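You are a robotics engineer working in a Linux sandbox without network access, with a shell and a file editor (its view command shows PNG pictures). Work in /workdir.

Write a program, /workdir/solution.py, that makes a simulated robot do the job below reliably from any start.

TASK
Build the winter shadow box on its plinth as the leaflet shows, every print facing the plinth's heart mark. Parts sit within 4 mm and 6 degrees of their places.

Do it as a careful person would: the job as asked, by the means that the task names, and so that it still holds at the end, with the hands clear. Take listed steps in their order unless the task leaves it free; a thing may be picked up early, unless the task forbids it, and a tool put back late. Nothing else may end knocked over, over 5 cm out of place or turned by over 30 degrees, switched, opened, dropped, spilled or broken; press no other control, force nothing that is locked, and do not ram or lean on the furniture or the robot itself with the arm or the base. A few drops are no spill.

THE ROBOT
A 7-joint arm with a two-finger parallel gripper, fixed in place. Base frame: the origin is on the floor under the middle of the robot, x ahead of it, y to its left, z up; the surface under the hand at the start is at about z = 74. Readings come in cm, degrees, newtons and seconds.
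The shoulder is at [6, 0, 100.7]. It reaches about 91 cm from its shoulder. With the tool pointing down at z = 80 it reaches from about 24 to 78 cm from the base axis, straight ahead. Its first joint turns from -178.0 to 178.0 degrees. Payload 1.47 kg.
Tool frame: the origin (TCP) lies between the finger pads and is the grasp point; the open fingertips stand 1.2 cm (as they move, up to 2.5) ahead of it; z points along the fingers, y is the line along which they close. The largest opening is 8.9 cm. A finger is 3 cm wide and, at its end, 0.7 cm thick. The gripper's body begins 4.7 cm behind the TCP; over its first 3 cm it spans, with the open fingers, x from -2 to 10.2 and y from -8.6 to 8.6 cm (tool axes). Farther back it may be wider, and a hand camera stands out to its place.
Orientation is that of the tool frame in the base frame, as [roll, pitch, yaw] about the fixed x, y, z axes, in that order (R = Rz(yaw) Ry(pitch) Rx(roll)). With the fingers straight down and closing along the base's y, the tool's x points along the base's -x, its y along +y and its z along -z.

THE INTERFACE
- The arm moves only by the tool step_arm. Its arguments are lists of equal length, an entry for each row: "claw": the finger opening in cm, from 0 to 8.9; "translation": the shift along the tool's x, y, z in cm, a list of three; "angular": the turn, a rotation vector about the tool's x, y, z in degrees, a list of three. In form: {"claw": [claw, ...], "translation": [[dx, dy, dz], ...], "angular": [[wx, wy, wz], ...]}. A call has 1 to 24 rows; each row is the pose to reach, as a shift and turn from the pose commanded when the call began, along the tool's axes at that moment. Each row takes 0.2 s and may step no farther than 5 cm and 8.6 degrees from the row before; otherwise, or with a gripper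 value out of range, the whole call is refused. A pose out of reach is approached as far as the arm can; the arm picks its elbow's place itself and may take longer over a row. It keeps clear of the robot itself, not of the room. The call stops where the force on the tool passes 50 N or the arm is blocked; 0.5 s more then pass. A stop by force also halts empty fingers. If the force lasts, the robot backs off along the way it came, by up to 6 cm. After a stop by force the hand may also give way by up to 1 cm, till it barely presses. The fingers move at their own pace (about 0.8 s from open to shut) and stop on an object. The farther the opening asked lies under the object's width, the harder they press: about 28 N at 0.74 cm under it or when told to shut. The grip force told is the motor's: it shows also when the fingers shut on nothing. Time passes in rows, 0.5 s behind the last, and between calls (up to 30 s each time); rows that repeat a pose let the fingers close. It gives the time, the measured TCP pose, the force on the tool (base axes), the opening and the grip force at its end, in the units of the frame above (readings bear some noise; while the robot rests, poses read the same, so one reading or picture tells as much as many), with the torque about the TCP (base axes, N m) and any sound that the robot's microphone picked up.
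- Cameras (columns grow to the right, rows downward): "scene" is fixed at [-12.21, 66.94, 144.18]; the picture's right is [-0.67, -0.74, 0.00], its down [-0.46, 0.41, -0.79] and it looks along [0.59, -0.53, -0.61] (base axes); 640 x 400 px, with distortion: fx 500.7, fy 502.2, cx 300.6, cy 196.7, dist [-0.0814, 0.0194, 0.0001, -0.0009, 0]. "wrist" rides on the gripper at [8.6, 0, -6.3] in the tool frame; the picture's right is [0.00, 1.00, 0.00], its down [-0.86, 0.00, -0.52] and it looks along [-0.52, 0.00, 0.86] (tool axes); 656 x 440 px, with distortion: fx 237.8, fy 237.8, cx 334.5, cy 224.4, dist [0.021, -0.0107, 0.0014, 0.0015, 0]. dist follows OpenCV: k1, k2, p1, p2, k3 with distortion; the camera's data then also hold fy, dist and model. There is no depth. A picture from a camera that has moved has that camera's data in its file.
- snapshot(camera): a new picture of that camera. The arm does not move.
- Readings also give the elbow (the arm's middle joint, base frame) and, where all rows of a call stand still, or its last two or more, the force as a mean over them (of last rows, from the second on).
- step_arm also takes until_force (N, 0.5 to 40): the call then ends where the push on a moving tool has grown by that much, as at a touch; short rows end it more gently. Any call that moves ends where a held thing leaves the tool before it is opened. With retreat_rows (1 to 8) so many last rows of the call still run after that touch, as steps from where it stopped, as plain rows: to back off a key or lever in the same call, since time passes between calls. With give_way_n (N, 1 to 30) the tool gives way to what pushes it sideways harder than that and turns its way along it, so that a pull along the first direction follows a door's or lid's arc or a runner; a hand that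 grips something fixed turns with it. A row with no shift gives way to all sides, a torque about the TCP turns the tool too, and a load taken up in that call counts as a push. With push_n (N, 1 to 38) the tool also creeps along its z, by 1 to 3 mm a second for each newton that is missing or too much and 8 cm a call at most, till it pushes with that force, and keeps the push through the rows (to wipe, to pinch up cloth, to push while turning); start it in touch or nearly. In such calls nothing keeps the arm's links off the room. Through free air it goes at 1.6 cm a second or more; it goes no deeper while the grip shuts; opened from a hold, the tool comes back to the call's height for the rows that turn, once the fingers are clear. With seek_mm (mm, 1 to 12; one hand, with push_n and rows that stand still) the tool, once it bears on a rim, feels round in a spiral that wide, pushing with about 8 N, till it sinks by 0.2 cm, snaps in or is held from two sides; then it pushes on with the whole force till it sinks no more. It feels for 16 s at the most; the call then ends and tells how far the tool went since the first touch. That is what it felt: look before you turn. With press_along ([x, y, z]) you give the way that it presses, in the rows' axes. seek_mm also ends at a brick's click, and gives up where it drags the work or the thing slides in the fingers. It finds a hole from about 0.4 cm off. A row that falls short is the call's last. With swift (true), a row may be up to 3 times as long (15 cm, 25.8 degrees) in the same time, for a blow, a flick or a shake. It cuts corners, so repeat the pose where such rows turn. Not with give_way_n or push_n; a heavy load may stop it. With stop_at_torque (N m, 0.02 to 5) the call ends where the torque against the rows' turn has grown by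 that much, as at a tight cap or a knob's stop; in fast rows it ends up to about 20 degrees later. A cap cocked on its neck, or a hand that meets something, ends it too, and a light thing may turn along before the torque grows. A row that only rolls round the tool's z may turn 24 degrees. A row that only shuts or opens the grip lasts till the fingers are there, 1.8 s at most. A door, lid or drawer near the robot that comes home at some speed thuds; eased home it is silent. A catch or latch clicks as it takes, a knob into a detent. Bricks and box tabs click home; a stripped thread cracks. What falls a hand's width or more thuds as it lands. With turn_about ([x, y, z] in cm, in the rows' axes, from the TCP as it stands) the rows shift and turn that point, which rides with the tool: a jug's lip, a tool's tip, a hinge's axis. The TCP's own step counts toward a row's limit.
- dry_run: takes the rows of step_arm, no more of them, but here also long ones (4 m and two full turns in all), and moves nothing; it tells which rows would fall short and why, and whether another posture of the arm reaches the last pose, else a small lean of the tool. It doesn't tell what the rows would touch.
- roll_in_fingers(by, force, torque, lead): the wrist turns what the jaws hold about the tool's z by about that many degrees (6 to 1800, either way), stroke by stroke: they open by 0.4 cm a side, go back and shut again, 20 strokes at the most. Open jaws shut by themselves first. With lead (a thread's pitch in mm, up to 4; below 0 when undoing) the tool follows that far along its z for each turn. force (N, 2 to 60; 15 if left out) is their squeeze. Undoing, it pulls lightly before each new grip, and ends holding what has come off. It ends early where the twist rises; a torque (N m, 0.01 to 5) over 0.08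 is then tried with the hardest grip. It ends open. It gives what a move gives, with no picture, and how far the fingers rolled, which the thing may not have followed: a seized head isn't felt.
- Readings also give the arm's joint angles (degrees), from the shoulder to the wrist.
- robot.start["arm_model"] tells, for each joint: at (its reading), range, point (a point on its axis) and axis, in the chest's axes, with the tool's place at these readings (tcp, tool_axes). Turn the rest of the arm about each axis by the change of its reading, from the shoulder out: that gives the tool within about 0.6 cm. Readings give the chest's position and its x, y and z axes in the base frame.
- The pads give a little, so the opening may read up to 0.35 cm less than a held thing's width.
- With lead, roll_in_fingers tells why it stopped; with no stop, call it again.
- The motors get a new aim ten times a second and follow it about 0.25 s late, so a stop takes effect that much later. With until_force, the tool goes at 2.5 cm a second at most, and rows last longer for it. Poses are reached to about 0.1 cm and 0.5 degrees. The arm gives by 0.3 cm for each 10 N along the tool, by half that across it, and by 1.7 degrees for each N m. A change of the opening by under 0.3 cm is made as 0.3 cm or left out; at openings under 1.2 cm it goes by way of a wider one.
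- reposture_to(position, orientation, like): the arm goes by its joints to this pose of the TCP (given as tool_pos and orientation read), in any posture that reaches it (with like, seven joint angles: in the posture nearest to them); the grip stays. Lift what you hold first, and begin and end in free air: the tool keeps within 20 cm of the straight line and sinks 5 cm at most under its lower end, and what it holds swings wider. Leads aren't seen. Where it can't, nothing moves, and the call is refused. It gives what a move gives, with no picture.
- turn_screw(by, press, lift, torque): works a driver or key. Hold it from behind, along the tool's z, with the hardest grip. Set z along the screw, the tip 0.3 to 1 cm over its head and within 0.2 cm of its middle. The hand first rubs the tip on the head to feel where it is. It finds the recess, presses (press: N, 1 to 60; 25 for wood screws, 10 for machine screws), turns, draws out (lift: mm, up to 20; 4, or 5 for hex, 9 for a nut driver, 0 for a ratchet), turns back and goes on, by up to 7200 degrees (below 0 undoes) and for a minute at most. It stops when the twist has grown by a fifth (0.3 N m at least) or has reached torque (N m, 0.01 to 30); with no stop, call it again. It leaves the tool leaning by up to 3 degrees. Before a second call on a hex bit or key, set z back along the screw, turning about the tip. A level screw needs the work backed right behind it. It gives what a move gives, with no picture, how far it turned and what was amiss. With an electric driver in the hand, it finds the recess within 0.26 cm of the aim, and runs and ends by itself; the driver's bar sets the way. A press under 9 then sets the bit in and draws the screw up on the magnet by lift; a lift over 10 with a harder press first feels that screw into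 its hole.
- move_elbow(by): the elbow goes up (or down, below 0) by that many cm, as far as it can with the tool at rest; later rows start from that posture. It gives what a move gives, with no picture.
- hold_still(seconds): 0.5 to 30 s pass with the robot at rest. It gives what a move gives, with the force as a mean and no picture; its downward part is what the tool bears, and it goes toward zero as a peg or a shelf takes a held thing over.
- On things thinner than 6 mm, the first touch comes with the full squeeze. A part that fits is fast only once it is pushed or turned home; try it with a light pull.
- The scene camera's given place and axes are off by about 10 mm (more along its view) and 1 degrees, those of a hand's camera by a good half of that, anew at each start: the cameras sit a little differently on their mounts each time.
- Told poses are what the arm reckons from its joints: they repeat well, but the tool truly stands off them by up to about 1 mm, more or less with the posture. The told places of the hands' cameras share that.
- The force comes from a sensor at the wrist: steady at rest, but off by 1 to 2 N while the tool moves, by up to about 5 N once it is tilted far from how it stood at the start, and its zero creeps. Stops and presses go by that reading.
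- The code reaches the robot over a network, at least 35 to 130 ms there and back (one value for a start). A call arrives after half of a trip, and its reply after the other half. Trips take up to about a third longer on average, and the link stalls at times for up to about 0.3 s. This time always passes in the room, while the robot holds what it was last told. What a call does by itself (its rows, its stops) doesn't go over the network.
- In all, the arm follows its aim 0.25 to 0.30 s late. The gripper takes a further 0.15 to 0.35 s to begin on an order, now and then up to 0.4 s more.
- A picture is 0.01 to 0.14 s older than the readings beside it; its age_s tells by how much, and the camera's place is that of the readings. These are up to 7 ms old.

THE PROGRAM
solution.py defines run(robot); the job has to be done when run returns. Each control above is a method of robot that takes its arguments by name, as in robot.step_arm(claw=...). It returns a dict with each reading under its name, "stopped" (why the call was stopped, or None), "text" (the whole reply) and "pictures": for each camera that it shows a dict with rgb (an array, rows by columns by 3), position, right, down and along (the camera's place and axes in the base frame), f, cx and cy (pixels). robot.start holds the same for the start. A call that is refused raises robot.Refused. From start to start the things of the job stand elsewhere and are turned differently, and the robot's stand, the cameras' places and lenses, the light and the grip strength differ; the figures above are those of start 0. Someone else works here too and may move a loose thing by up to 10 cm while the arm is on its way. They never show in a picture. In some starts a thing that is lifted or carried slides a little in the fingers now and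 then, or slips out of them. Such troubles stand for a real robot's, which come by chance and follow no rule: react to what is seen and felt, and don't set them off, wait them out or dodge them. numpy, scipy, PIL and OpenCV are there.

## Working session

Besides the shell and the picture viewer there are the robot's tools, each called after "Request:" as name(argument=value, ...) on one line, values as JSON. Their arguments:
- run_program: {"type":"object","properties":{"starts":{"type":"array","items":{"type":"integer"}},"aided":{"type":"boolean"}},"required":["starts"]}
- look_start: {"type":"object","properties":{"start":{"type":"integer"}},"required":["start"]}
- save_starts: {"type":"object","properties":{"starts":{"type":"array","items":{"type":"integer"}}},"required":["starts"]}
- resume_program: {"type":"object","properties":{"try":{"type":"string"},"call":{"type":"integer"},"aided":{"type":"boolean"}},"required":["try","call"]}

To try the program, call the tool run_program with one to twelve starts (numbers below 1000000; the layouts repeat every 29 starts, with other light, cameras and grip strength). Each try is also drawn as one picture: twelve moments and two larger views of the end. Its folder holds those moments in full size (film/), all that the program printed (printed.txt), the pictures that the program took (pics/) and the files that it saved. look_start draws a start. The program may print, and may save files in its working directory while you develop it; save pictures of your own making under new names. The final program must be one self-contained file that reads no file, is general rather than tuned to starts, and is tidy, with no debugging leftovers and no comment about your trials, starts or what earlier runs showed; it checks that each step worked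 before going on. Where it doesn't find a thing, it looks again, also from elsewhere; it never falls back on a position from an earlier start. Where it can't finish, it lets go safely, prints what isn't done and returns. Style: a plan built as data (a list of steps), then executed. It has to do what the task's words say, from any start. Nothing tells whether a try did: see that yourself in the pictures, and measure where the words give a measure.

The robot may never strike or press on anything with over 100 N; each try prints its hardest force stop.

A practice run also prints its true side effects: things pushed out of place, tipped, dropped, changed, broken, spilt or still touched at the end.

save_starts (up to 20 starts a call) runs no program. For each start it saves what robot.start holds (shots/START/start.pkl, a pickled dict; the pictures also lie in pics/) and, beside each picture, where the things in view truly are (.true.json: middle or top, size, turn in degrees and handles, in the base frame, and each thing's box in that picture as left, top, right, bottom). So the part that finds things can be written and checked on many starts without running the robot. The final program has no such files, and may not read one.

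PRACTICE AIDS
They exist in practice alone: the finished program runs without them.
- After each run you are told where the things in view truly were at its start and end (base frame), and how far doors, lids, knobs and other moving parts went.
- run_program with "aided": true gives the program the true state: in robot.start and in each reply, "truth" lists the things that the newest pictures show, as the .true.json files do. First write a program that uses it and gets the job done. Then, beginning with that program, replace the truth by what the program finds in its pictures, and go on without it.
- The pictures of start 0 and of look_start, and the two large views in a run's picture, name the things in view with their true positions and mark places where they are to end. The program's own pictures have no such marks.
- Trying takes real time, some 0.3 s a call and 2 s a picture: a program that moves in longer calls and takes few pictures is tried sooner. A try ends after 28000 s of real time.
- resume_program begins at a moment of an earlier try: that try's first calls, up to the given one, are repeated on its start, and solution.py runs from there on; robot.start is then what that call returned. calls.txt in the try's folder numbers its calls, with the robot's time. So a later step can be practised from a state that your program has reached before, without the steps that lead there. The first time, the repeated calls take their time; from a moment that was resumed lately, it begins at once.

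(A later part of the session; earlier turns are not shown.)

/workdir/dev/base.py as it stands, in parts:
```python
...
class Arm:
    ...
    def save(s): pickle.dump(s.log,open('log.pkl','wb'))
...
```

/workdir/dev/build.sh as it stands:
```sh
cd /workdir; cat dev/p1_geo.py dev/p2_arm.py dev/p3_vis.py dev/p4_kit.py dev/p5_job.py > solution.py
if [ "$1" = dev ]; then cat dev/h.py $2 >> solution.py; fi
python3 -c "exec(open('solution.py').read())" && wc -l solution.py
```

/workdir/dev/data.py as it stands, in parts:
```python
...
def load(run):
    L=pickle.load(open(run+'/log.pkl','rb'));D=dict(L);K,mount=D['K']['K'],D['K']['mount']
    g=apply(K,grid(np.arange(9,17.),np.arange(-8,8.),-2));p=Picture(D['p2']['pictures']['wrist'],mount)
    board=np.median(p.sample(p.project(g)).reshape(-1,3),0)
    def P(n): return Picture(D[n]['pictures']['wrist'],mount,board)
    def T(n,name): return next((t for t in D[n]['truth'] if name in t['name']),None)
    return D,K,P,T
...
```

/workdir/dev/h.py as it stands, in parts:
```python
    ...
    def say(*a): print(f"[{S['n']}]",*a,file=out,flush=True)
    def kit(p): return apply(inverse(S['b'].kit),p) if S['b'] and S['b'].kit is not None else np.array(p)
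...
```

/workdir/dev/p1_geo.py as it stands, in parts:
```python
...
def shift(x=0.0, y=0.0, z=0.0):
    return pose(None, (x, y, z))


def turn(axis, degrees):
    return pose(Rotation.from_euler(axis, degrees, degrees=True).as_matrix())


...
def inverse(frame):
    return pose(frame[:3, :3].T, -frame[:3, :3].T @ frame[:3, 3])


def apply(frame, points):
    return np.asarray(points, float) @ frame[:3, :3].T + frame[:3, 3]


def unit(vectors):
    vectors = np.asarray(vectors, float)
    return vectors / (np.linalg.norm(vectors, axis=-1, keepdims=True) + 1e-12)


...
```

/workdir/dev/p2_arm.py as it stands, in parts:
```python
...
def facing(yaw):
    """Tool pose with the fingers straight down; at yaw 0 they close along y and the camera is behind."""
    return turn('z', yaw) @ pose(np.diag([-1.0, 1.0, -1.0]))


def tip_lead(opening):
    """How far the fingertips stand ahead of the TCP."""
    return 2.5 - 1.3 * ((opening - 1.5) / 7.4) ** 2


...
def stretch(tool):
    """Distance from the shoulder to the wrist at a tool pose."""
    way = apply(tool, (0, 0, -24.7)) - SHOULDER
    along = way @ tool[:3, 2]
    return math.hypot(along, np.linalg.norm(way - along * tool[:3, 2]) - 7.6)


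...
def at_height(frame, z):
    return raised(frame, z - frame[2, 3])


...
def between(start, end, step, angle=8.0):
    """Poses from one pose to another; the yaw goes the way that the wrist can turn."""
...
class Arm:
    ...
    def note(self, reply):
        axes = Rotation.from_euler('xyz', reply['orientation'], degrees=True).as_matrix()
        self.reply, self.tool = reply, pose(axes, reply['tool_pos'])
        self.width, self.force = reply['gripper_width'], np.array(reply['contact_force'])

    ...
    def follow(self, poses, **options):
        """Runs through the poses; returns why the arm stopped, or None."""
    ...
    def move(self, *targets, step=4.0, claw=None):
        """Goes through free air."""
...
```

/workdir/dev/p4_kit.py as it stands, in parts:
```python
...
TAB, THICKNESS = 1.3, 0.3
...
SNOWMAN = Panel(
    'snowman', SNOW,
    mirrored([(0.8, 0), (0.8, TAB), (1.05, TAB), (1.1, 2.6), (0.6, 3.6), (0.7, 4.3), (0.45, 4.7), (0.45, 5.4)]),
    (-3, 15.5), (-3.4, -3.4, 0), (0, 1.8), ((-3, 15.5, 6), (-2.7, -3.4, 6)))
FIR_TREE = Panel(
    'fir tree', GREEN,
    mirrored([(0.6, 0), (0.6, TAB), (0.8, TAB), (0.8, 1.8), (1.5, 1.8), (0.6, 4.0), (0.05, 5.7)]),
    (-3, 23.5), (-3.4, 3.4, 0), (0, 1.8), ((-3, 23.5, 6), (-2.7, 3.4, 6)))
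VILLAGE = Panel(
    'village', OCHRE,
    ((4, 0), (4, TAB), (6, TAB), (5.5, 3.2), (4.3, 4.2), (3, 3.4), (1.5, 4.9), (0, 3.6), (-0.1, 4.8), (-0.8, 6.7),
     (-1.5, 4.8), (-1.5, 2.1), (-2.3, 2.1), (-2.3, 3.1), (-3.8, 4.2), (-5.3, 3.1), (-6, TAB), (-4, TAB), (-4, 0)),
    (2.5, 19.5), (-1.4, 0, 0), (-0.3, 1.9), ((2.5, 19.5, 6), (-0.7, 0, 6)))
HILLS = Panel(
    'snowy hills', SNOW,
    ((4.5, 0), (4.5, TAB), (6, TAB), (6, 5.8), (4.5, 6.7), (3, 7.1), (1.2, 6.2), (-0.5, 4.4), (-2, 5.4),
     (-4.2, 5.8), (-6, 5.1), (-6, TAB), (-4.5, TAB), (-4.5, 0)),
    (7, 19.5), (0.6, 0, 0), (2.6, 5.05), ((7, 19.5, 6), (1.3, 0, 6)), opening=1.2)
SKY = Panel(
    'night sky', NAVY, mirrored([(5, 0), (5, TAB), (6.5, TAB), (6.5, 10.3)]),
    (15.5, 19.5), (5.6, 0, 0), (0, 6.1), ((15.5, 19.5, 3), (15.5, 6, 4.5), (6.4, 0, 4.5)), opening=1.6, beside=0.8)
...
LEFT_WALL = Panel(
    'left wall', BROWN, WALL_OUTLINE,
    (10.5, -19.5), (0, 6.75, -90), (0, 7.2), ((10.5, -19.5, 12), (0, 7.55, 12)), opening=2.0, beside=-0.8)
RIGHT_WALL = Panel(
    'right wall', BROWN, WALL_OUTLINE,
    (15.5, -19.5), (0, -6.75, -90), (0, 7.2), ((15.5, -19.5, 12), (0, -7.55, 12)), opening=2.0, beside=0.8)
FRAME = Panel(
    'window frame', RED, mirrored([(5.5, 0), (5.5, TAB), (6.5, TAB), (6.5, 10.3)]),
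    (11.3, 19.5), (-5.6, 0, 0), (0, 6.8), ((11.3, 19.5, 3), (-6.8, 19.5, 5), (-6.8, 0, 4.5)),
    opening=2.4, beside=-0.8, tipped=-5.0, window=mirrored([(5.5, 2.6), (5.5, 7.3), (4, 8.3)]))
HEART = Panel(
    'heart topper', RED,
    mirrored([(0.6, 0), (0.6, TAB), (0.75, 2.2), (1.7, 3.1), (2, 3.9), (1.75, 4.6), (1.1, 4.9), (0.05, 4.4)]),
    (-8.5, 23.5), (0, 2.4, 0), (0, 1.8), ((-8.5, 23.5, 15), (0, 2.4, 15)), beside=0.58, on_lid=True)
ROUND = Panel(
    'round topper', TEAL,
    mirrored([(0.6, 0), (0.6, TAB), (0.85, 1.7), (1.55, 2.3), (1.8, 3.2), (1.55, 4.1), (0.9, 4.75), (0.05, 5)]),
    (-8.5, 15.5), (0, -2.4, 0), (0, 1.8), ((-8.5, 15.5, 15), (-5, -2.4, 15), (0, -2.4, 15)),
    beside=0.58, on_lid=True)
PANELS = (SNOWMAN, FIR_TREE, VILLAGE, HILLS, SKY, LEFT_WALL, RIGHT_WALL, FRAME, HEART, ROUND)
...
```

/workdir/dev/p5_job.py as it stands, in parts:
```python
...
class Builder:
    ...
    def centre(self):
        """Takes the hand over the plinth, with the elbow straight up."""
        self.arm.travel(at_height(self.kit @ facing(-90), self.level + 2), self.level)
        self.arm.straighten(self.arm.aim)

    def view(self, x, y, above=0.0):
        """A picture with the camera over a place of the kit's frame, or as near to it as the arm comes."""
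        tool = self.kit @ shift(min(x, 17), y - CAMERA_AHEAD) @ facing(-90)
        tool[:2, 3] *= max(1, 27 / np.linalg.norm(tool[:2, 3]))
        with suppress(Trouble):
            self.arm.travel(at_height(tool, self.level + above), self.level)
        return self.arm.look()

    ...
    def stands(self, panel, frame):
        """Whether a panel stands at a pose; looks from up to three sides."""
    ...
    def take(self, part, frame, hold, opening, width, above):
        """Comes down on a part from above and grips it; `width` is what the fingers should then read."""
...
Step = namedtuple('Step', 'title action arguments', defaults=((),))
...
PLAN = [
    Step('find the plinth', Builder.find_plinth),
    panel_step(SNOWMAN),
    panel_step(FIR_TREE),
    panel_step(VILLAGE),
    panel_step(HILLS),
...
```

```bash
cd /workdir && grep -E "pose tea|took tea|set_down.*pitch|TROUB" runs/021_start73/out.txt | sed -n '5,30p' | cut -c1-170; python3 - <<'E'
from PIL import Image
a=Image.open('runs/021_start86/film.png').crop((0,600,1280,1000));b=Image.open('runs/021_start63/film.png').crop((0,600,1280,1000))
c=Image.new('RGB',(1280,800));c.paste(a,(0,0));c.paste(b,(0,400));c.save('v/a.png')
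E
```

```text
[119]   pose tea light 3 [21.92 -6.71 -1.16] 82.9 1 0.42 | battery tea light [22.52 -6.74 -1.1 ] tilt 90 yaw 90.0
[125]   pose tea light 3 [21.82 -6.67 -1.08] 86.0 0 0.57 | battery tea light [22.52 -6.74 -1.1 ] tilt 90 yaw 90.0
[134] took tea light 3.67 yaw 1 pitch 0 [17.2, 27.3, -0.9, 109.9, 0.5, 42.8, -164.7]
[139]   set_down [13.   -5.   -0.06] 86 hold [-1.79  0.    0.57] yaw -330 pitch 0
[155]   pose tea light 3 [12.87 -5.07 -0.09] 89.4 -145 0.47 | battery tea light [13.61 -4.65  0.  ] tilt 90 yaw 120.0
[161]   pose tea light 3 [12.91 -5.08 -0.15] 88.6 -156 0.39 | battery tea light [13.61 -4.65  0.  ] tilt 90 yaw 120.0
[173] took tea light 4.08 yaw -319 pitch 0 [35.0, 13.1, -13.7, 130.4, 5.3, 37.0, 156.8]
[178]   set_down [13.  -5.   0.1] 28 hold [-1.98 -0.    0.96] yaw -228 pitch 61
[194]   pose tea light 3 [12.85 -5.37  0.25] 44.4 -40 0.4 | battery tea light [12.41 -4.95 -0.2 ] tilt 135 yaw -135.0
[200]   pose tea light 3 [12.86 -5.33  0.34] 45.9 -39 0.45 | battery tea light [12.41 -4.95 -0.2 ] tilt 135 yaw -135.0
[210] took tea light 3.72 yaw -225 pitch 0 [34.4, 12.6, -13.6, 129.2, 4.5, 38.6, 62.1]
[214]   set_down [13.   -5.   -0.17] 15 hold [-1.58  0.    2.89] yaw -270 pitch 31
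[230]   pose tea light 3 [13.5  -8.62 -0.22] 87.3 97 0.48 | battery tea light [13.42 -7.65  0.  ] tilt 90 yaw -177.0
[236]   pose tea light 3 [13.47 -8.56 -0.06] 89.2 97 0.63 | battery tea light [13.42 -7.65  0.  ] tilt 90 yaw -177.0
[245] took tea light 3.72 yaw -87 pitch 30 [39.4, 22.3, -10.1, 118.1, -27.6, 57.3, -44.9]
[250]   set_down [13.   -7.5  -0.17] 15 hold [-1.51  0.    1.42] yaw -210 pitch 44
[270]   pose tea light 3 [12.65 -7.47 -0.71] 6.1 0 0.5 | battery tea light [12.62 -7.25  0.4 ] tilt 0 yaw 71.0
[276]   pose tea light 3 [12.61 -7.28 -0.6 ] 1.1 0 0.64 | battery tea light [12.62 -7.25  0.4 ] tilt 0 yaw 71.0
[284] took tea light 3.72 yaw -48 pitch 0 [31.2, 12.6, -12.1, 131.8, 4.4, 36.0, -116.2]
[288]   set_down [ 3.2 -4.2  1.4] 0 hold [-0.   -0.    1.77] yaw -180 pitch 0
[312]   set_down [ 6.4 -0.   0. ] 0 hold [-0.   -0.    8.62] yaw -90 pitch 0
[335]   set_down [0.   7.55 0.  ] 0 hold [ 0.   -0.    9.67] yaw -180 pitch 0
[357]   set_down [ 0.   -7.55  0.  ] 0 hold [ 0.   -0.    9.69] yaw -180 pitch 0
[380]   set_down [-6.4  0.   0. ] 5 hold [ 0.  -0.   9.3] yaw -90 pitch 5
[447]   set_down [ 0.68  2.43 10.92] 0 hold [-0.   -0.    4.28] yaw -90 pitch 0
[469]   set_down [ 0.67 -2.37 10.92] 0 hold [-0.  -0.   4.3] yaw -90 pitch 0
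```

View /workdir/v/a.png

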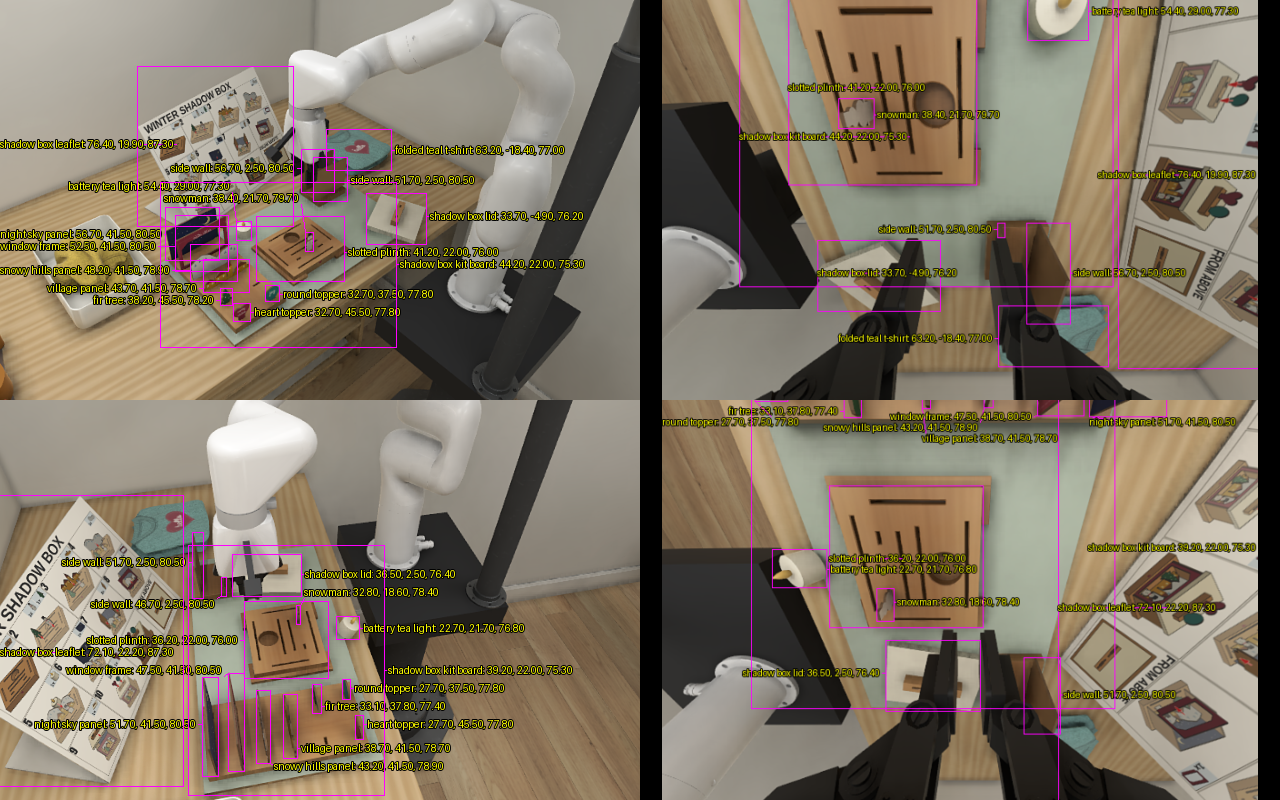

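```bash
cd /workdir
cat > dev/x_drop.py <<'E'
def hook(say,S,robot):
    rng=np.random.default_rng(int(abs(robot.start['pictures']['wrist']['position'][0])*1e4)%99991)
    STEP=float(rng.choice([1.0,3.0]));say('EXP step',STEP)
    H=3
    R={SNOWMAN:((-3,15.5,H,0),(-2.7,-3.4,H,0)),FIR_TREE:((-3,23.5,H,0),(-2.7,3.4,H,0)),VILLAGE:((2.5,19.5,H,0),(-.7,0,H,0)),HILLS:((7,19.5,H,0),(1.3,0,H,0)),
       SKY:((15.5,19.5,H,0),(15.5,6,H,0),(6.4,0,H,0)),LEFT_WALL:((10.5,-19.5,H,0),(10.5,-8,H,0),(12.5,0,H,-90),(12.5,7.55,H,-90),(0,7.55,H,-90)),
       RIGHT_WALL:((15.5,-19.5,H,0),(12,-12,H,-90),(0,-7.55,H,-90)),FRAME:((11.3,19.5,H,0),(-6.4,19.5,H,0),(-6.4,0,H,0)),
       HEART:((-8.5,23.5,14,0),(-8.5,12,14,0)),ROUND:((-8.5,15.5,14,0),(-8.5,8,14,0))}
    def ins(b,panel):
        arm,station=b.arm,b.station(panel);b.centre()
        if not b.stands(panel,station): say('EXP',panel.name,'gone');return
        hold=shift(0,*panel.grip)@shift(z=tip_lead(THICKNESS))@facing(-90)
        b.take(panel,station,hold,panel.opening,THICKNESS,4.8)
        P=[arm.aim]
        for x,y,z,w in R[panel]: P+=between(P[-1],b.kit@shift(x,y,z)@turn('z',w)@hold,STEP,8*STEP/3)
        P=P[1:];k=int(rng.integers(1,len(P)));P=(P+P[-1:]*5)[:k+5]
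        if k>15: arm.follow(P[:k-10]);P=P[k-10:];k=10
        rows=arm.rows(P);rows['claw']=[0]*(k-1)+[0.9]*(len(P)-k+1)
        arm.note(robot.step_arm(**rows));arm.aim=arm.tool;at=apply(inverse(b.kit),(P[k]@inverse(hold))[:3,3]);b.load=None;del b.places[panel]
        arm.move(at_height(arm.aim,b.level+4),claw=1.6)
        b.view(at[0],at[1]+4,5)
        c=[t for t in S['truth'] if panel.name.split()[-1] in t['name']]
        if c:
            t=min(c,key=lambda t:np.linalg.norm(apply(inverse(b.kit),t['centre'])-at));say('EXP',panel.name,'at',at,'->',apply(inverse(b.kit),t['centre']),'tilt',t['tilt'],'yaw',t['yaw'],'size',t.get('size'))
        else: say('EXP',panel.name,'at',at,'not seen')
    PLAN[:]=PLAN[:1]+[Step('drop '+p.name+' x',ins,(p,)) for p in PANELS]+PLAN[-1:]
    globals()['ATTEMPTS']=2
E
bash dev/build.sh dev dev/x_drop.py; python3 - <<'E'
import json,glob
f=sorted(glob.glob('/workdir/shots/0/pics/*scene*.true.json'))[0];d=json.load(open(f));print(d[3] if isinstance(d,list) else list(d.items())[:2])
E
```

```text
1160 solution.py
[('time_s', 0.0), ('things', [{'name': 'night sky panel', 'centre': [51.7, 36.5, 80.5], 'size': [13.0, 0.3, 10.3], 'yaw': -90.0, 'tilt': 0, 'foot_top_z': [75.3, 85.6], 'box': [151, 209, 220, 279]}, {'name': 'snowy hills panel', 'centre': [43.2, 36.5, 78.9], 'size': [12.0, 0.3, 7.1], 'yaw': -90.0, 'tilt': 0, 'foot_top_z': [75.3, 82.5], 'box': [183, 256, 245, 306]}, {'name': 'village panel', 'centre': [38.7, 36.5, 78.7], 'size': [12.0, 0.3, 6.7], 'yaw': -90.0, 'tilt': 0, 'foot_top_z': [75.3, 82.0], 'box': [201, 278, 260, 322]}, {'name': 'fir tree', 'centre': [33.2, 40.5, 78.2], 'size': [3.0, 0.3, 5.7], 'yaw': -90.0, 'tilt': 0, 'foot_top_z': [75.3, 81.0], 'box': [222, 317, 239, 339]}, {'name': 'snowman', 'centre': [33.2, 32.5, 78.0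], 'size': [2.2, 0.3, 5.4], 'yaw': -90.0, 'tilt': 0, 'foot_top_z': [75.3, 80.7], 'box': [264, 291, 276, 313]}, {'name': 'side wall', 'centre': [46.7, -2.5, 80.5], 'size': [11.5, 0.3, 10.3], 'yaw': -90.0, 'tilt': 0, 'foot_top_z': [75.3, 85.6], 'box': [335, 145, 376, 200]}, {'name': 'side wall', 'centre': [51.7, -2.5, 80.5], 'size': [11.5, 0.3, 10.3], 'yaw': -90.0, 'tilt': 0, 'foot_top_z': [75.3, 85.6], 'box': [319, 137, 359, 190]}, {'name': 'window frame', 'centre': [47.5, 36.5, 80.5], 'size': [13.0, 0.3, 10.3], 'yaw': -90.0, 'tilt': 0, 'foot_top_z': [75.3, 85.6], 'box': [163, 220, 233, 292]}, {'name': 'heart topper', 'centre': [27.7, 40.5, 77.8], 'size': [4.0, 0.3, 4.9], 'yaw': -90.0, 'tilt': 0, 'foot_top_z': [75.3, 80.2], 'box': [240, 336, 262, 360]}, {'name': 'round topper', 'centre': [27.7, 32.5, 77.8], 'size': [3.6, 0.3, 5.0], 'yaw': -90.0, 'tilt': 0, 'foot_top_z': [75.3, 80.3], 'box': [282, 311, 301, 332]}, {'name': 'battery tea light', 'centre': [48.3, 12.3, 77.3], 'size': [3.7, 3.7, 4.5], 'yaw': 78.0, 'tilt': 0, 'foot_top_z': [75.0, 79.5], 'box': [291, 204, 309, 226]}, {'name': 'shadow box lid', 'centre': [34.2, -6.6, 76.4], 'size': [14.9, 12.6, 2.8], 'yaw': 38.0, 'tilt': 0, 'foot_top_z': [75.0, 77.8], 'box': [373, 189, 447, 238]}, {'name': 'shadow box kit board', 'centre': [39.2, 17.0, 75.3], 'size': [56.0, 30.0, 2.7], 'yaw': -90.0, 'tilt': 0, 'foot_top_z': [74.0, 76.6], 'box': [144, 177, 461, 396]}, {'name': 'slotted plinth', 'centre': [36.2, 17.0, 76.0], 'size': [16.0, 14.0, 2.0], 'yaw': -90.0, 'tilt': 0, 'foot_top_z': [75.0, 77.0], 'box': [268, 218, 380, 303]}, {'name': 'shadow box leaflet', 'centre': [69.2, 24.5, 87.3], 'size': [42.0, 19.3, 26.5], 'yaw': -93.0, 'tilt': 0, 'foot_top_z': [74.0, 100.5], 'box': [60, 57, 297, 269]}, {'name': 'yellow t-shirt', 'centre':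 [61.4, 58.3, 77.7], 'corners': [[51.6, 58.0, 74.8], [64.0, 49.0, 74.7], [68.8, 61.0, 81.0], [62.6, 67.1, 75.4]], 'top_z': 84.4, 'own_corners': [[62.8, 53.4, 74.5], [56.8, 55.2, 74.6], [52.7, 58.1, 74.5], [62.7, 61.8, 74.6]], 'lies_open': 0.18, 'neck': [56.8, 56.5, 79.1], 'box': [1, 251, 112, 329]}])]
```

Request:
run_program(starts=[87,89,90,91], aided=true)

```text
start 87: the program ran to its end; ended at 210 s after 148 calls; force stops 0; side effects: none; picture: runs/022_start87/film.png
truly, at the start (base frame, cm): night sky panel middle [51.7, 36.5, 80.5], turned -90.0 degrees; snowy hills panel middle [43.2, 36.5, 78.9], turned -90.0 degrees; village panel middle [38.7, 36.5, 78.7], turned -90.0 degrees; fir tree middle [33.2, 40.5, 78.2], turned -90.0 degrees; snowman middle [33.2, 32.5, 78.0], turned -90.0 degrees; side wall middle [46.7, -2.5, 80.5], turned -90.0 degrees; side wall middle [51.7, -2.5, 80.5], turned -90.0 degrees; window frame middle [47.5, 36.5, 80.5], turned -90.0 degrees; heart topper middle [27.7, 40.5, 77.8], turned -90.0 degrees; round topper middle [27.7, 32.5, 77.8], turned -90.0 degrees; battery tea light middle [48.3, 12.3, 77.3], turned 78.0 degrees; shadow box lid middle [34.2, -6.6, 76.4], turned 38.0 degrees; shadow box kit board middle [39.2, 17.0, 75.3], turned -90.0 degrees; slotted plinth middle [36.2, 17.0, 76.0], turned -90.0 degrees; shadow box leaflet middle [69.2, 24.5, 87.3], turned -93.0 degrees; yellow t-shirt middle [61.4, 58.3, 77.7], its own corners (two of the hem, then the upper outer ends) [[62.8, 53.4, 74.5], [56.8, 55.2, 74.6], [52.7, 58.1, 74.5], [62.7, 61.8, 74.6]], the middle of its top edge [56.8, 56.5, 79.1], 18% lying open
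truly, at the end (base frame, cm): night sky panel middle [51.4, 26.8, 76.3], turned -143.0 degrees; snowy hills panel middle [41.5, 36.7, 78.9], turned -88.0 degrees; village panel middle [38.1, 36.1, 79.6], turned -87.0 degrees; fir tree middle [27.6, 31.6, 76.8], turned -46.0 degrees; snowman middle [30.9, 27.7, 76.5], turned -154.0 degrees; side wall middle [46.1, 5.3, 81.2], turned -88.0 degrees; side wall middle [56.8, -3.3, 75.8], turned -104.0 degrees; window frame middle [31.3, 25.7, 77.8], turned -109.0 degrees; heart topper middle [25.9, 40.1, 77.8], turned -88.0 degrees; round topper middle [26.1, 32.2, 77.8], turned -90.0 degrees; battery tea light middle [47.5, 12.7, 77.3], turned 80.0 degrees; shadow box lid middle [34.1, -6.7, 76.4], turned 40.0 degrees; slotted plinth middle [35.2, 17.0, 76.0], turned -88.0 degrees; shadow box kit board middle [38.2, 17.1, 75.3], turned -88.0 degrees; shadow box leaflet middle [69.2, 24.5, 87.3], turned -93.0 degrees
The shadow box is built.

start 89: the program ran to its end; ended at 232 s after 154 calls; force stops 0; side effects: none; picture: runs/022_start89/film.png
truly, at the start (base frame, cm): night sky panel middle [56.7, 31.5, 80.5], turned -90.0 degrees; snowy hills panel middle [48.2, 31.5, 78.9], turned -90.0 degrees; village panel middle [43.7, 31.5, 78.7], turned -90.0 degrees; fir tree middle [38.2, 35.5, 78.2], turned -90.0 degrees; snowman middle [38.2, 27.5, 78.0], turned -90.0 degrees; side wall middle [51.7, -7.5, 80.5], turned -90.0 degrees; side wall middle [56.7, -7.5, 80.5], turned -90.0 degrees; window frame middle [52.5, 31.5, 80.5], turned -90.0 degrees; heart topper middle [32.7, 35.5, 77.8], turned -90.0 degrees; round topper middle [32.7, 27.5, 77.8], turned -90.0 degrees;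 battery tea light middle [57.2, 11.1, 77.3], turned 126.0 degrees; shadow box lid middle [40.0, -7.4, 76.4], turned 30.0 degrees; folded teal t-shirt middle [63.2, -28.4, 77.0], turned -89.0 degrees; folded teal t-shirt middle [63.8, -27.8, 75.0], turned -91.0 degrees; slotted plinth middle [41.2, 12.0, 76.0], turned -90.0 degrees
truly, at the end (base frame, cm): night sky panel middle [49.6, 16.7, 76.8], turned -90.0 degrees; snowy hills panel middle [44.2, 17.9, 80.6], turned -89.0 degrees; village panel middle [38.5, 21.3, 77.1], turned -98.0 degrees; fir tree middle [38.1, 27.2, 77.4], turned 88.0 degrees; snowman middle [38.4, 14.0, 79.7], turned -93.0 degrees; side wall middle [54.4, -6.6, 80.9], turned -90.0 degrees; side wall middle [57.1, -7.5, 80.5], turned -90.0 degrees; window frame middle [38.6, 29.9, 77.1], turned -87.0 degrees; heart topper middle [32.6, 35.5, 77.8], turned -90.0 degrees; round topper middle [35.3, 27.5, 77.4], turned -78.0 degrees; battery tea light middle [57.2, 11.1, 77.3], turned 126.0 degrees; shadow box lid middle [40.0, -7.4, 76.4], turned 30.0 degrees; slotted plinth middle [41.2, 12.0, 76.0], turned -90.0 degrees; shadow box kit board middle [44.2, 12.0, 75.3], turned -90.0 degrees; shadow box leaflet middle [75.9, 9.4, 87.3], turned -96.0 degrees
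The shadow box is built.

start 90: the program ran to its end; ended at 253 s after 170 calls; force stops 0; side effects: none; picture: runs/022_start90/film.png
truly, at the start (base frame, cm): night sky panel middle [51.7, 41.5, 80.5], turned -90.0 degrees; snowy hills panel middle [43.2, 41.5, 78.9], turned -90.0 degrees; village panel middle [38.7, 41.5, 78.7], turned -90.0 degrees; fir tree middle [33.2, 45.5, 78.2], turned -90.0 degrees; snowman middle [33.2, 37.5, 78.0], turned -90.0 degrees; side wall middle [46.7, 2.5, 80.5], turned -90.0 degrees; side wall middle [51.7, 2.5, 80.5], turned -90.0 degrees; window frame middle [47.5, 41.5, 80.5], turned -90.0 degrees; heart topper middle [27.7, 45.5, 77.8], turned -90.0 degrees; round topper middle [27.7, 37.5, 77.8], turned -90.0 degrees; battery tea light middle [51.1, 20.2, 77.3], turned 60.0 degrees; shadow box lid middle [35.6, 0.8, 76.4], turned -56.0 degrees; slotted plinth middle [36.2, 22.0, 76.0], turned -90.0 degrees; shadow box leaflet middle [66.0, 23.0, 87.3], turned -91.0 degrees; shadow box kit board middle [39.2, 22.0, 75.3], turned -90.0 degrees; folded teal t-shirt middle [58.2, -18.4, 77.0], turned -89.0 degrees
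truly, at the end (base frame, cm): night sky panel middle [41.0, 22.7, 77.5], turned -87.0 degrees; snowy hills panel middle [37.7, 32.8, 78.5], turned -117.0 degrees; village panel middle [38.1, 41.6, 78.7], turned -89.0 degrees; fir tree middle [29.4, 41.6, 76.8], turned -90.0 degrees; snowman middle [24.5, 25.0, 75.7], turned -86.0 degrees; side wall middle [50.6, 14.2, 76.8], turned -90.0 degrees; side wall middle [47.5, 13.8, 77.1], turned -179.0 degrees; window frame middle [20.9, 28.5, 74.5], turned -93.0 degrees; heart topper middle [30.3, 39.7, 77.1], turned -93.0 degrees; round topper middle [27.8, 25.6, 76.6], turned -88.0 degrees; battery tea light middle [50.8, 20.4, 77.3], turned 61.0 degrees; shadow box lid middle [35.5, 0.8, 76.4], turned -55.0 degrees; slotted plinth middle [35.9, 22.0, 76.0], turned -89.0 degrees; shadow box kit board middle [38.8, 22.1, 75.3], turned -89.0 degrees; shadow box leaflet middle [66.0, 23.0, 87.3], turned -91.0 degrees
drop round topper x: the fingers missed the round topper
The shadow box is built.

start 91: the program ran to its end; ended at 263 s after 166 calls; force stops 0; side effects: none; picture: runs/022_start91/film.png
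truly, at the start (base frame, cm): night sky panel middle [51.7, 41.5, 80.5], turned -90.0 degrees; snowy hills panel middle [43.2, 41.5, 78.9], turned -90.0 degrees; village panel middle [38.7, 41.5, 78.7], turned -90.0 degrees; fir tree middle [33.2, 45.5, 78.2], turned -90.0 degrees; snowman middle [33.2, 37.5, 78.0], turned -90.0 degrees; side wall middle [46.7, 2.5, 80.5], turned -90.0 degrees; side wall middle [51.7, 2.5, 80.5], turned -90.0 degrees; window frame middle [47.5, 41.5, 80.5], turned -90.0 degrees; heart topper middle [27.7, 45.5, 77.8], turned -90.0 degrees; round topper middle [27.7, 37.5, 77.8], turned -90.0 degrees; battery tea light middle [47.8, 15.4, 77.3], turned 175.0 degrees; shadow box lid middle [34.4, -2.4, 76.4], turned 33.0 degrees; shadow box kit board middle [39.2, 22.0, 75.3], turned -90.0 degrees; slotted plinth middle [36.2, 22.0, 76.0], turned -90.0 degrees; shadow box leaflet middle [73.0, 16.4, 87.3], turned -90.0 degrees
truly, at the end (base frame, cm): night sky panel middle [41.2, 23.5, 77.4], turned -89.0 degrees; snowy hills panel middle [39.1, 36.3, 77.1], turned -116.0 degrees; village panel middle [33.6, 31.0, 77.2], turned -100.0 degrees; fir tree middle [30.1, 33.2, 75.2], turned -90.0 degrees; snowman middle [29.9, 26.8, 77.2], turned -88.0 degrees; side wall middle [52.5, 31.9, 76.3], turned 156.0 degrees; side wall middle [51.7, 2.5, 80.5], turned -90.0 degrees; window frame middle [35.3, 39.5, 77.3], turned -91.0 degrees; heart topper middle [27.7, 45.5, 77.8], turned -90.0 degrees; round topper middle [27.8, 37.5, 77.8], turned -90.0 degrees; battery tea light middle [47.8, 15.4, 77.3], turned 175.0 degrees; shadow box lid middle [34.4, -2.4, 76.4], turned 34.0 degrees; slotted plinth middle [36.2, 22.0, 76.0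], turned -90.0 degrees; shadow box kit board middle [39.2, 22.0, 75.3], turned -90.0 degrees
The shadow box is built.
```

```bash
cd /workdir && grep -h EXP runs/022_*/out.txt | sed 's/  */ /g' | cut -d' ' -f3- | cut -c1-140
```

```text
step 3.0
snowman at [-2.87 7.4 3. ] -> [-2.97 11.84 -0.12] tilt 65 yaw -91.0 size [2.2, 0.3, 5.4]
fir tree at [-2.87 14.89 3. ] -> [-2.97 14.64 1.88] tilt 47 yaw -90.0 size [3.0, 0.3, 5.7]
village at [ 2.04 16.71 3. ] -> [ 2.53 19.24 2.58] tilt 8 yaw -90.0 size [12.0, 0.3, 6.7]
snowy hills at [ 6.19 16.71 3. ] -> [ 7.03 19.64 1.98] tilt 0 yaw -90.0 size [12.0, 0.3, 7.1]
night sky at [15.5 6. 3. ] -> [16.43 9.54 -0.62] tilt 83 yaw -144.0 size [13.0, 0.3, 10.3]
left wall at [ 10.5 -10.87 3. ] -> [ 10.52 -12.06 4.28] tilt 29 yaw -90.0 size [11.5, 0.3, 10.3]
right wall at [ 14.33 -17. 3. ] -> [ 10.52 -12.06 4.28] tilt 29 yaw -90.0 size [11.5, 0.3, 10.3]
window frame at [-3.45 19.5 3. ] -> [-4.87 8.74 0.88] tilt 80 yaw -109.0 size [13.0, 0.3, 10.3]
heart topper gone
round topper gone
step 3.0
snowman at [-2.74 -0.7 3. ] -> [-2.72 1.94 2.76] tilt 0 yaw -93.0 size [2.2, 0.3, 5.4]
fir tree at [-2.87 14.89 3. ] -> [-2.88 15.14 0.46] tilt 90 yaw 90.0 size [3.0, 0.3, 5.7]
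village at [0.21 5.57 3. ] -> [0.6 9.43 3.16] tilt 15 yaw -89.0 size [12.0, 0.3, 6.7]
snowy hills at [2.11 2.79 3. ] -> [3.09 5.82 3.66] tilt 0 yaw -89.0 size [12.0, 0.3, 7.1]
night sky at [10.95 3. 3. ] -> [ 8.49 4.6 -0.14] tilt 72 yaw -90.0 size [13.0, 0.3, 10.3]
left wall at [ 10.5 -16.62 3. ] -> [ 13.21 -18.71 3.96] tilt 33 yaw -90.0 size [11.5, 0.3, 10.3]
right wall gone
window frame at [ 5.4 19.5 3. ] -> [-2.57 17.73 0.16] tilt 90 yaw -87.0 size [13.0, 0.3, 10.3]
heart topper at [-8.5 23.5 14. ] -> [-8.46 23.45 0.86] tilt 3 yaw -89.0 size [4.0, 0.3, 4.9]
round topper at [-8.5 15.5 8.6] -> [-5.78 15.45 0.46] tilt 90 yaw -78.0 size [3.6, 0.3, 5.0]
step 3.0
snowman at [-2.79 2. 3. ] -> [-2.79 3.1 2.75] tilt 0 yaw -93.0 size [2.2, 0.3, 5.4]
fir tree at [-2.91 17.76 3. ] -> [-3. 19.5 2.55] tilt 0 yaw -90.0 size [3.0, 0.3, 5.7]
village at [ 2.04 16.71 3. ] -> [ 2.6 19.48 1.75] tilt 0 yaw -90.0 size [12.0, 0.3, 6.7]
snowy hills at [2.93 5.57 3. ] -> [ 4.15 10.17 3.55] tilt 4 yaw -90.0 size [12.0, 0.3, 7.1]
night sky at [6.4 0. 3. ] -> [5.1 0.86 0.65] tilt 83 yaw -90.0 size [13.0, 0.3, 10.3]
left wall at [10.67 -7.33 3. ] -> [14.56 -8.08 -0.15] tilt 90 yaw -91.0 size [11.5, 0.3, 10.3]
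right wall at [ 9.6 -11.11 3. ] -> [11.46 -8.37 0.15] tilt 74 yaw -179.0 size [11.5, 0.3, 10.3]
window frame at [-6.4 19.5 3. ] -> [-15.27 6.47 -2.45] tilt 105 yaw -93.0 size [13.0, 0.3, 10.3]
heart topper at [-8.5 14.88 14. ] -> [-8.41 17.83 2.15] tilt 0 yaw -90.0 size [4.0, 0.3, 4.9]
round topper at [-8.5 13. 14. ] -> [-5.81 17.62 0.15] tilt 91 yaw -93.0 size [4.0, 0.3, 4.9]
step 1.0
snowman at [-2.81 3.56 3. ] -> [-2.86 4.88 2.75] tilt 0 yaw -94.0 size [2.2, 0.3, 5.4]
fir tree at [-2.8 10.1 3. ] -> [-2.76 11.18 0.95] tilt 0 yaw -90.0 size [3.0, 0.3, 5.7]
village at [0.42 6.82 3. ] -> [-2.56 8.98 0.25] tilt 89 yaw -100.0 size [12.0, 0.3, 6.7]
snowy hills at [ 5.1 13. 3. ] -> [ 5.15 13.57 3.25] tilt 0 yaw -90.0 size [12.0, 0.3, 7.1]
night sky at [8.05 1.09 3. ] -> [4.83 1.47 0.45] tilt 85 yaw -90.0 size [13.0, 0.3, 10.3]
left wall at [12.5 5.66 3. ] -> [16.34 9.85 -0.65] tilt 81 yaw 156.0 size [11.5, 0.3, 10.3]
right wall at [ 15.5 -19.5 3. ] -> [ 15.5 -19.55 3.55] tilt 0 yaw -90.0 size [11.5, 0.3, 10.3]
window frame at [-6.4 16.58 3. ] -> [-0.85 17.47 0.35] tilt 89 yaw -91.0 size [13.0, 0.3, 10.3]
heart topper at [-8.5 22.54 14. ] -> [-8.44 23.48 0.85] tilt 3 yaw -90.0 size [4.0, 0.3, 4.9]
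round topper at [-8.5 8.94 14. ] -> [-8.35 15.48 0.85] tilt 4 yaw -90.0 size [3.6, 0.3, 5.0]
```

```bash
cd /workdir
python3 - <<'E'
exec(open('dev/p1_geo.py').read()+open('dev/p2_arm.py').read())
for P in [(51.2,22),(46.2,32),(46.2,27)]:
  for u,v in [(15.5,7.55),(13.5,7.55),(12.5,6),(15.5,0),(15.5,-19.5)]:
    print(P,u,v,[round(stretch(shift(P[0]+u,P[1]+v,77+z)@facing(-90)),1) for z in (14.65,19)],end=' | ')
  print()
E
cat > dev/x_drop.py <<'E'
def hook(say,S,robot):
    rng=np.random.default_rng(int(abs(robot.start['pictures']['wrist']['position'][0])*1e4)%99991)
    H=5;L=.5
    R={SNOWMAN:((-3,15.5,H,0),(-2.7,-3.4,H,0)),FIR_TREE:((-3,23.5,H,0),(-2.7,3.4,H,0)),VILLAGE:((-.7,19.5,L,0),(-.7,19.5,H,0),(-.7,0,H,0)),HILLS:((1.3,19.5,L,0),(1.3,19.5,H,0),(1.3,0,H,0)),
       SKY:((15.5,19.5,H,0),(15.5,0,H,0),(6.4,0,H,0)),RIGHT_WALL:((15.5,-19.5,H,0),(15.5,7.55,H,0),(15.5,7.55,H,-90),(0,7.55,H,-90)),
       LEFT_WALL:((10.5,-19.5,H,0),(10.5,-7.55,H,0),(10.5,-7.55,H,-90),(0,-7.55,H,-90)),FRAME:((-6.4,19.5,L,0),(-6.4,19.5,H,0),(-6.4,0,H,0)),
       HEART:((-8.5,23.5,15,0),(-8.5,9,15,0)),ROUND:((-8.5,15.5,15,0),(-8.5,0,15,0))}
    def ins(b,panel):
        arm,station=b.arm,b.station(panel);b.centre()
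        if not b.stands(panel,station): say('EXP',panel.name,'gone');return
        hold=shift(0,*panel.grip)@shift(z=tip_lead(THICKNESS))@facing(-90)
        b.take(panel,station,hold,panel.opening,THICKNESS,4.8)
        P=[arm.aim]
        for x,y,z,w in R[panel]:
            t=b.kit@shift(x,y,z)@turn('z',w)@hold;side=abs(unit((t-P[-1])[:3,3])@t[:3,1]) if np.linalg.norm((t-P[-1])[:3,3])>.1 else 0
            P+=between(P[-1],t,min(1.5,.3/(side+1e-6)),6)
        P=P[1:];ok=[k for k in range(2,len(P)) if (P[k-2]@inverse(hold))[2,3]>80.5];k=int(rng.choice(ok));P=(P+P[-1:]*5)[:k+5]
        if k>15: arm.follow(P[:k-10]);P=P[k-10:];k=10
        rows=arm.rows(P);rows['claw']=[0]*(k-1)+[0.9]*(len(P)-k+1)
        arm.note(robot.step_arm(**rows));arm.aim=arm.tool;at=apply(inverse(b.kit),(P[k]@inverse(hold))[:3,3]);b.load=None;del b.places[panel]
        arm.move(at_height(arm.aim,b.level+4),claw=1.6)
        n=S['n']
        for dx,dy in ((-13,3),(-8,14),(8,14),(13,3),(0,6)): b.view(at[0]+dx,at[1]+dy,2)
        c=[t for t in S['truth'] if panel.name.split()[-1 if panel.name[-1]!='r' else 0] in t['name']]
        if c:
            t=min(c,key=lambda t:np.linalg.norm(apply(inverse(b.kit),t['centre'])-at));say('EXP',panel.name,'at',at,'->',apply(inverse(b.kit),t['centre']),'tilt',t['tilt'],'yaw',t['yaw'],'from',n)
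        else: say('EXP',panel.name,'at',at,'not seen')
    PLAN[:]=PLAN[:1]+[Step('drop '+p.name+' x',ins,(p,)) for p in PANELS]+PLAN[-1:]
    globals()['ATTEMPTS']=2
E
bash dev/build.sh dev dev/x_drop.py
```

```text
(51.2, 22) 15.5 7.55 [61.9, 63.2] | (51.2, 22) 13.5 7.55 [60.2, 61.5] | (51.2, 22) 12.5 6 [58.7, 60.0] | (51.2, 22) 15.5 0 [59.1, 60.4] | (51.2, 22) 15.5 -19.5 [55.4, 56.8] | 
(46.2, 32) 15.5 7.55 [62.7, 63.9] | (46.2, 32) 13.5 7.55 [61.1, 62.4] | (46.2, 32) 12.5 6 [59.5, 60.8] | (46.2, 32) 15.5 0 [58.8, 60.1] | (46.2, 32) 15.5 -19.5 [51.9, 53.4] | 
(46.2, 27) 15.5 7.55 [60.0, 61.3] | (46.2, 27) 13.5 7.55 [58.4, 59.7] | (46.2, 27) 12.5 6 [56.8, 58.1] | (46.2, 27) 15.5 0 [56.5, 57.9] | (46.2, 27) 15.5 -19.5 [51.1, 52.6] | 
1162 solution.py
```

Request:
run_program(starts=[87,88,90,91], aided=true)

```text
start 87: the program ran to its end; ended at 346 s after 246 calls; force stops 0; side effects: none; picture: runs/023_start87/film.png
truly, at the start (base frame, cm): night sky panel middle [51.7, 36.5, 80.5], turned -90.0 degrees; snowy hills panel middle [43.2, 36.5, 78.9], turned -90.0 degrees; village panel middle [38.7, 36.5, 78.7], turned -90.0 degrees; fir tree middle [33.2, 40.5, 78.2], turned -90.0 degrees; snowman middle [33.2, 32.5, 78.0], turned -90.0 degrees; side wall middle [46.7, -2.5, 80.5], turned -90.0 degrees; side wall middle [51.7, -2.5, 80.5], turned -90.0 degrees; window frame middle [47.5, 36.5, 80.5], turned -90.0 degrees; heart topper middle [27.7, 40.5, 77.8], turned -90.0 degrees; round topper middle [27.7, 32.5, 77.8], turned -90.0 degrees; battery tea light middle [48.3, 12.3, 77.3], turned 78.0 degrees; shadow box lid middle [34.2, -6.6, 76.4], turned 38.0 degrees; shadow box kit board middle [39.2, 17.0, 75.3],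 turned -90.0 degrees; slotted plinth middle [36.2, 17.0, 76.0], turned -90.0 degrees; shadow box leaflet middle [69.2, 24.5, 87.3], turned -93.0 degrees; yellow t-shirt middle [61.4, 58.3, 77.7], its own corners (two of the hem, then the upper outer ends) [[62.8, 53.4, 74.5], [56.8, 55.2, 74.6], [52.7, 58.1, 74.5], [62.7, 61.8, 74.6]], the middle of its top edge [56.8, 56.5, 79.1], 18% lying open
truly, at the end (base frame, cm): night sky panel middle [51.7, 35.6, 81.1], turned -90.0 degrees; snowy hills panel middle [41.4, 34.9, 77.0], turned -87.0 degrees; village panel middle [32.1, 28.1, 77.2], turned -78.0 degrees; fir tree middle [35.6, 33.0, 76.8], turned -89.0 degrees; snowman middle [30.2, 22.8, 77.2], turned -93.0 degrees; side wall middle [46.1, 1.9, 77.1], turned -180.0 degrees; side wall middle [51.8, 5.0, 81.1], turned -90.0 degrees; window frame middle [34.0, 30.2, 77.4], turned -101.0 degrees; heart topper middle [24.6, 41.1, 75.6], turned -91.0 degrees; round topper middle [24.4, 33.1, 75.6], turned -101.0 degrees; battery tea light middle [48.3, 12.3, 77.3], turned 78.0 degrees; shadow box lid middle [33.9, -6.7, 76.4], turned 38.0 degrees; slotted plinth middle [36.2, 17.0, 76.0], turned -90.0 degrees; shadow box kit board middle [39.2, 17.0, 75.3], turned -90.0 degrees; shadow box leaflet middle [69.2, 24.5, 87.3], turned -93.0 degrees
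The shadow box is built.

start 88: the program ran to its end; ended at 367 s after 247 calls; force stops 0; side effects: none; picture: runs/023_start88/film.png
truly, at the start (base frame, cm): night sky panel middle [51.7, 46.5, 80.5], turned -90.0 degrees; snowy hills panel middle [43.2, 46.5, 78.9], turned -90.0 degrees; village panel middle [38.7, 46.5, 78.7], turned -90.0 degrees; fir tree middle [33.2, 50.5, 78.2], turned -90.0 degrees; snowman middle [33.2, 42.5, 78.0], turned -90.0 degrees; side wall middle [46.7, 7.5, 80.5], turned -90.0 degrees; side wall middle [51.7, 7.5, 80.5], turned -90.0 degrees; window frame middle [47.5, 46.5, 80.5], turned -90.0 degrees; heart topper middle [27.7, 50.5, 77.8], turned -90.0 degrees; round topper middle [27.7, 42.5, 77.8], turned -90.0 degrees; battery tea light middle [46.6, 24.3, 77.3], turned 171.0 degrees; shadow box lid middle [33.2, 7.5, 76.4], turned -90.0 degrees
truly, at the end (base frame, cm): night sky panel middle [49.3, 30.0, 77.5], turned -76.0 degrees; snowy hills panel middle [33.6, 35.2, 77.5], turned -100.0 degrees; village panel middle [32.0, 40.2, 77.0], turned -90.0 degrees; fir tree middle [30.7, 49.1, 76.8], turned -89.0 degrees; snowman middle [28.7, 27.2, 76.8], turned -112.0 degrees; side wall middle [50.0, 18.1, 76.1], turned -140.0 degrees; side wall middle [52.0, 33.4, 76.8], turned -52.0 degrees; window frame middle [22.0, 28.5, 74.7], turned -93.0 degrees; heart topper middle [27.7, 50.5, 77.8], turned -90.0 degrees; round topper middle [27.8, 38.3, 77.5], turned -90.0 degrees; battery tea light middle [46.4, 24.3, 77.3], turned 171.0 degrees; shadow box lid middle [33.2, 7.5, 76.4], turned -90.0 degrees; slotted plinth middle [36.2, 27.0, 76.0], turned -90.0 degrees; shadow box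 kit board middle [39.2, 27.0, 75.3], turned -90.0 degrees; shadow box leaflet middle [69.4, 28.4, 87.3], turned -85.0 degrees
The shadow box is built.

start 90: the program ran to its end; ended at 356 s after 248 calls; force stops 0; side effects: none; picture: runs/023_start90/film.png
truly, at the start (base frame, cm): night sky panel middle [51.7, 41.5, 80.5], turned -90.0 degrees; snowy hills panel middle [43.2, 41.5, 78.9], turned -90.0 degrees; village panel middle [38.7, 41.5, 78.7], turned -90.0 degrees; fir tree middle [33.2, 45.5, 78.2], turned -90.0 degrees; snowman middle [33.2, 37.5, 78.0], turned -90.0 degrees; side wall middle [46.7, 2.5, 80.5], turned -90.0 degrees; side wall middle [51.7, 2.5, 80.5], turned -90.0 degrees; window frame middle [47.5, 41.5, 80.5], turned -90.0 degrees; heart topper middle [27.7, 45.5, 77.8], turned -90.0 degrees; round topper middle [27.7, 37.5, 77.8], turned -90.0 degrees; battery tea light middle [51.1, 20.2, 77.3], turned 60.0 degrees; shadow box lid middle [35.6, 0.8, 76.4], turned -56.0 degrees; slotted plinth middle [36.2, 22.0, 76.0], turned -90.0 degrees; shadow box leaflet middle [66.0, 23.0, 87.3], turned -91.0 degrees; shadow box kit board middle [39.2, 22.0, 75.3], turned -90.0 degrees; folded teal t-shirt middle [58.2, -18.4, 77.0], turned -89.0 degrees
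truly, at the end (base frame, cm): night sky panel middle [51.2, 27.2, 76.7], turned -91.0 degrees; snowy hills panel middle [34.1, 39.6, 77.1], turned -85.0 degrees; village panel middle [32.2, 34.7, 77.1], turned -87.0 degrees; fir tree middle [30.4, 33.2, 75.2], turned -119.0 degrees; snowman middle [33.3, 19.7, 79.7], turned -91.0 degrees; side wall middle [40.3, 14.5, 82.2], turned -180.0 degrees; side wall middle [55.3, 13.6, 78.4], turned -99.0 degrees; window frame middle [23.4, 27.5, 75.0], turned -90.0 degrees; heart topper middle [27.7, 45.5, 77.8], turned -90.0 degrees; round topper middle [23.8, 27.8, 75.1], turned -87.0 degrees; battery tea light middle [51.2, 20.1, 77.3], turned 59.0 degrees; shadow box lid middle [35.6, 0.8, 76.4], turned -56.0 degrees; slotted plinth middle [36.2, 22.0, 76.0], turned -90.0 degrees; shadow box kit board middle [39.2, 22.0, 75.3], turned -90.0 degrees; shadow box leaflet middle [66.0, 23.0, 87.3], turned -91.0 degrees
The shadow box is built.

start 91: the program ran to its end; ended at 366 s after 249 calls; force stops 0; side effects: none; picture: runs/023_start91/film.png
truly, at the start (base frame, cm): night sky panel middle [51.7, 41.5, 80.5], turned -90.0 degrees; snowy hills panel middle [43.2, 41.5, 78.9], turned -90.0 degrees; village panel middle [38.7, 41.5, 78.7], turned -90.0 degrees; fir tree middle [33.2, 45.5, 78.2], turned -90.0 degrees; snowman middle [33.2, 37.5, 78.0], turned -90.0 degrees; side wall middle [46.7, 2.5, 80.5], turned -90.0 degrees; side wall middle [51.7, 2.5, 80.5], turned -90.0 degrees; window frame middle [47.5, 41.5, 80.5], turned -90.0 degrees; heart topper middle [27.7, 45.5, 77.8], turned -90.0 degrees; round topper middle [27.7, 37.5, 77.8], turned -90.0 degrees; battery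 tea light middle [47.8, 15.4, 77.3], turned 175.0 degrees; shadow box lid middle [34.4, -2.4, 76.4], turned 33.0 degrees; shadow box kit board middle [39.2, 22.0, 75.3], turned -90.0 degrees; slotted plinth middle [36.2, 22.0, 76.0], turned -90.0 degrees; shadow box leaflet middle [73.0, 16.4, 87.3], turned -90.0 degrees
truly, at the end (base frame, cm): night sky panel middle [56.6, 22.0, 74.9], turned -90.0 degrees; snowy hills panel middle [33.3, 31.0, 77.6], turned -104.0 degrees; village panel middle [31.5, 31.1, 77.3], turned -106.0 degrees; fir tree middle [30.6, 32.3, 75.2], turned -70.0 degrees; snowman middle [30.3, 28.3, 77.2], turned -83.0 degrees; side wall middle [40.6, 8.5, 76.5], turned -179.0 degrees; side wall middle [51.6, 24.0, 75.9], turned 179.0 degrees; window frame middle [34.9, 39.9, 77.3], turned -94.0 degrees; heart topper middle [27.8, 45.6, 78.0], turned -92.0 degrees; round topper middle [27.6, 32.0, 77.5], turned -90.0 degrees; battery tea light middle [47.8, 15.4, 77.3], turned 175.0 degrees; shadow box lid middle [34.4, -2.4, 76.4], turned 34.0 degrees; slotted plinth middle [36.2, 22.0, 76.0], turned -90.0 degrees; shadow box kit board middle [39.2, 22.0, 75.3], turned -90.0 degrees
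The shadow box is built.
```

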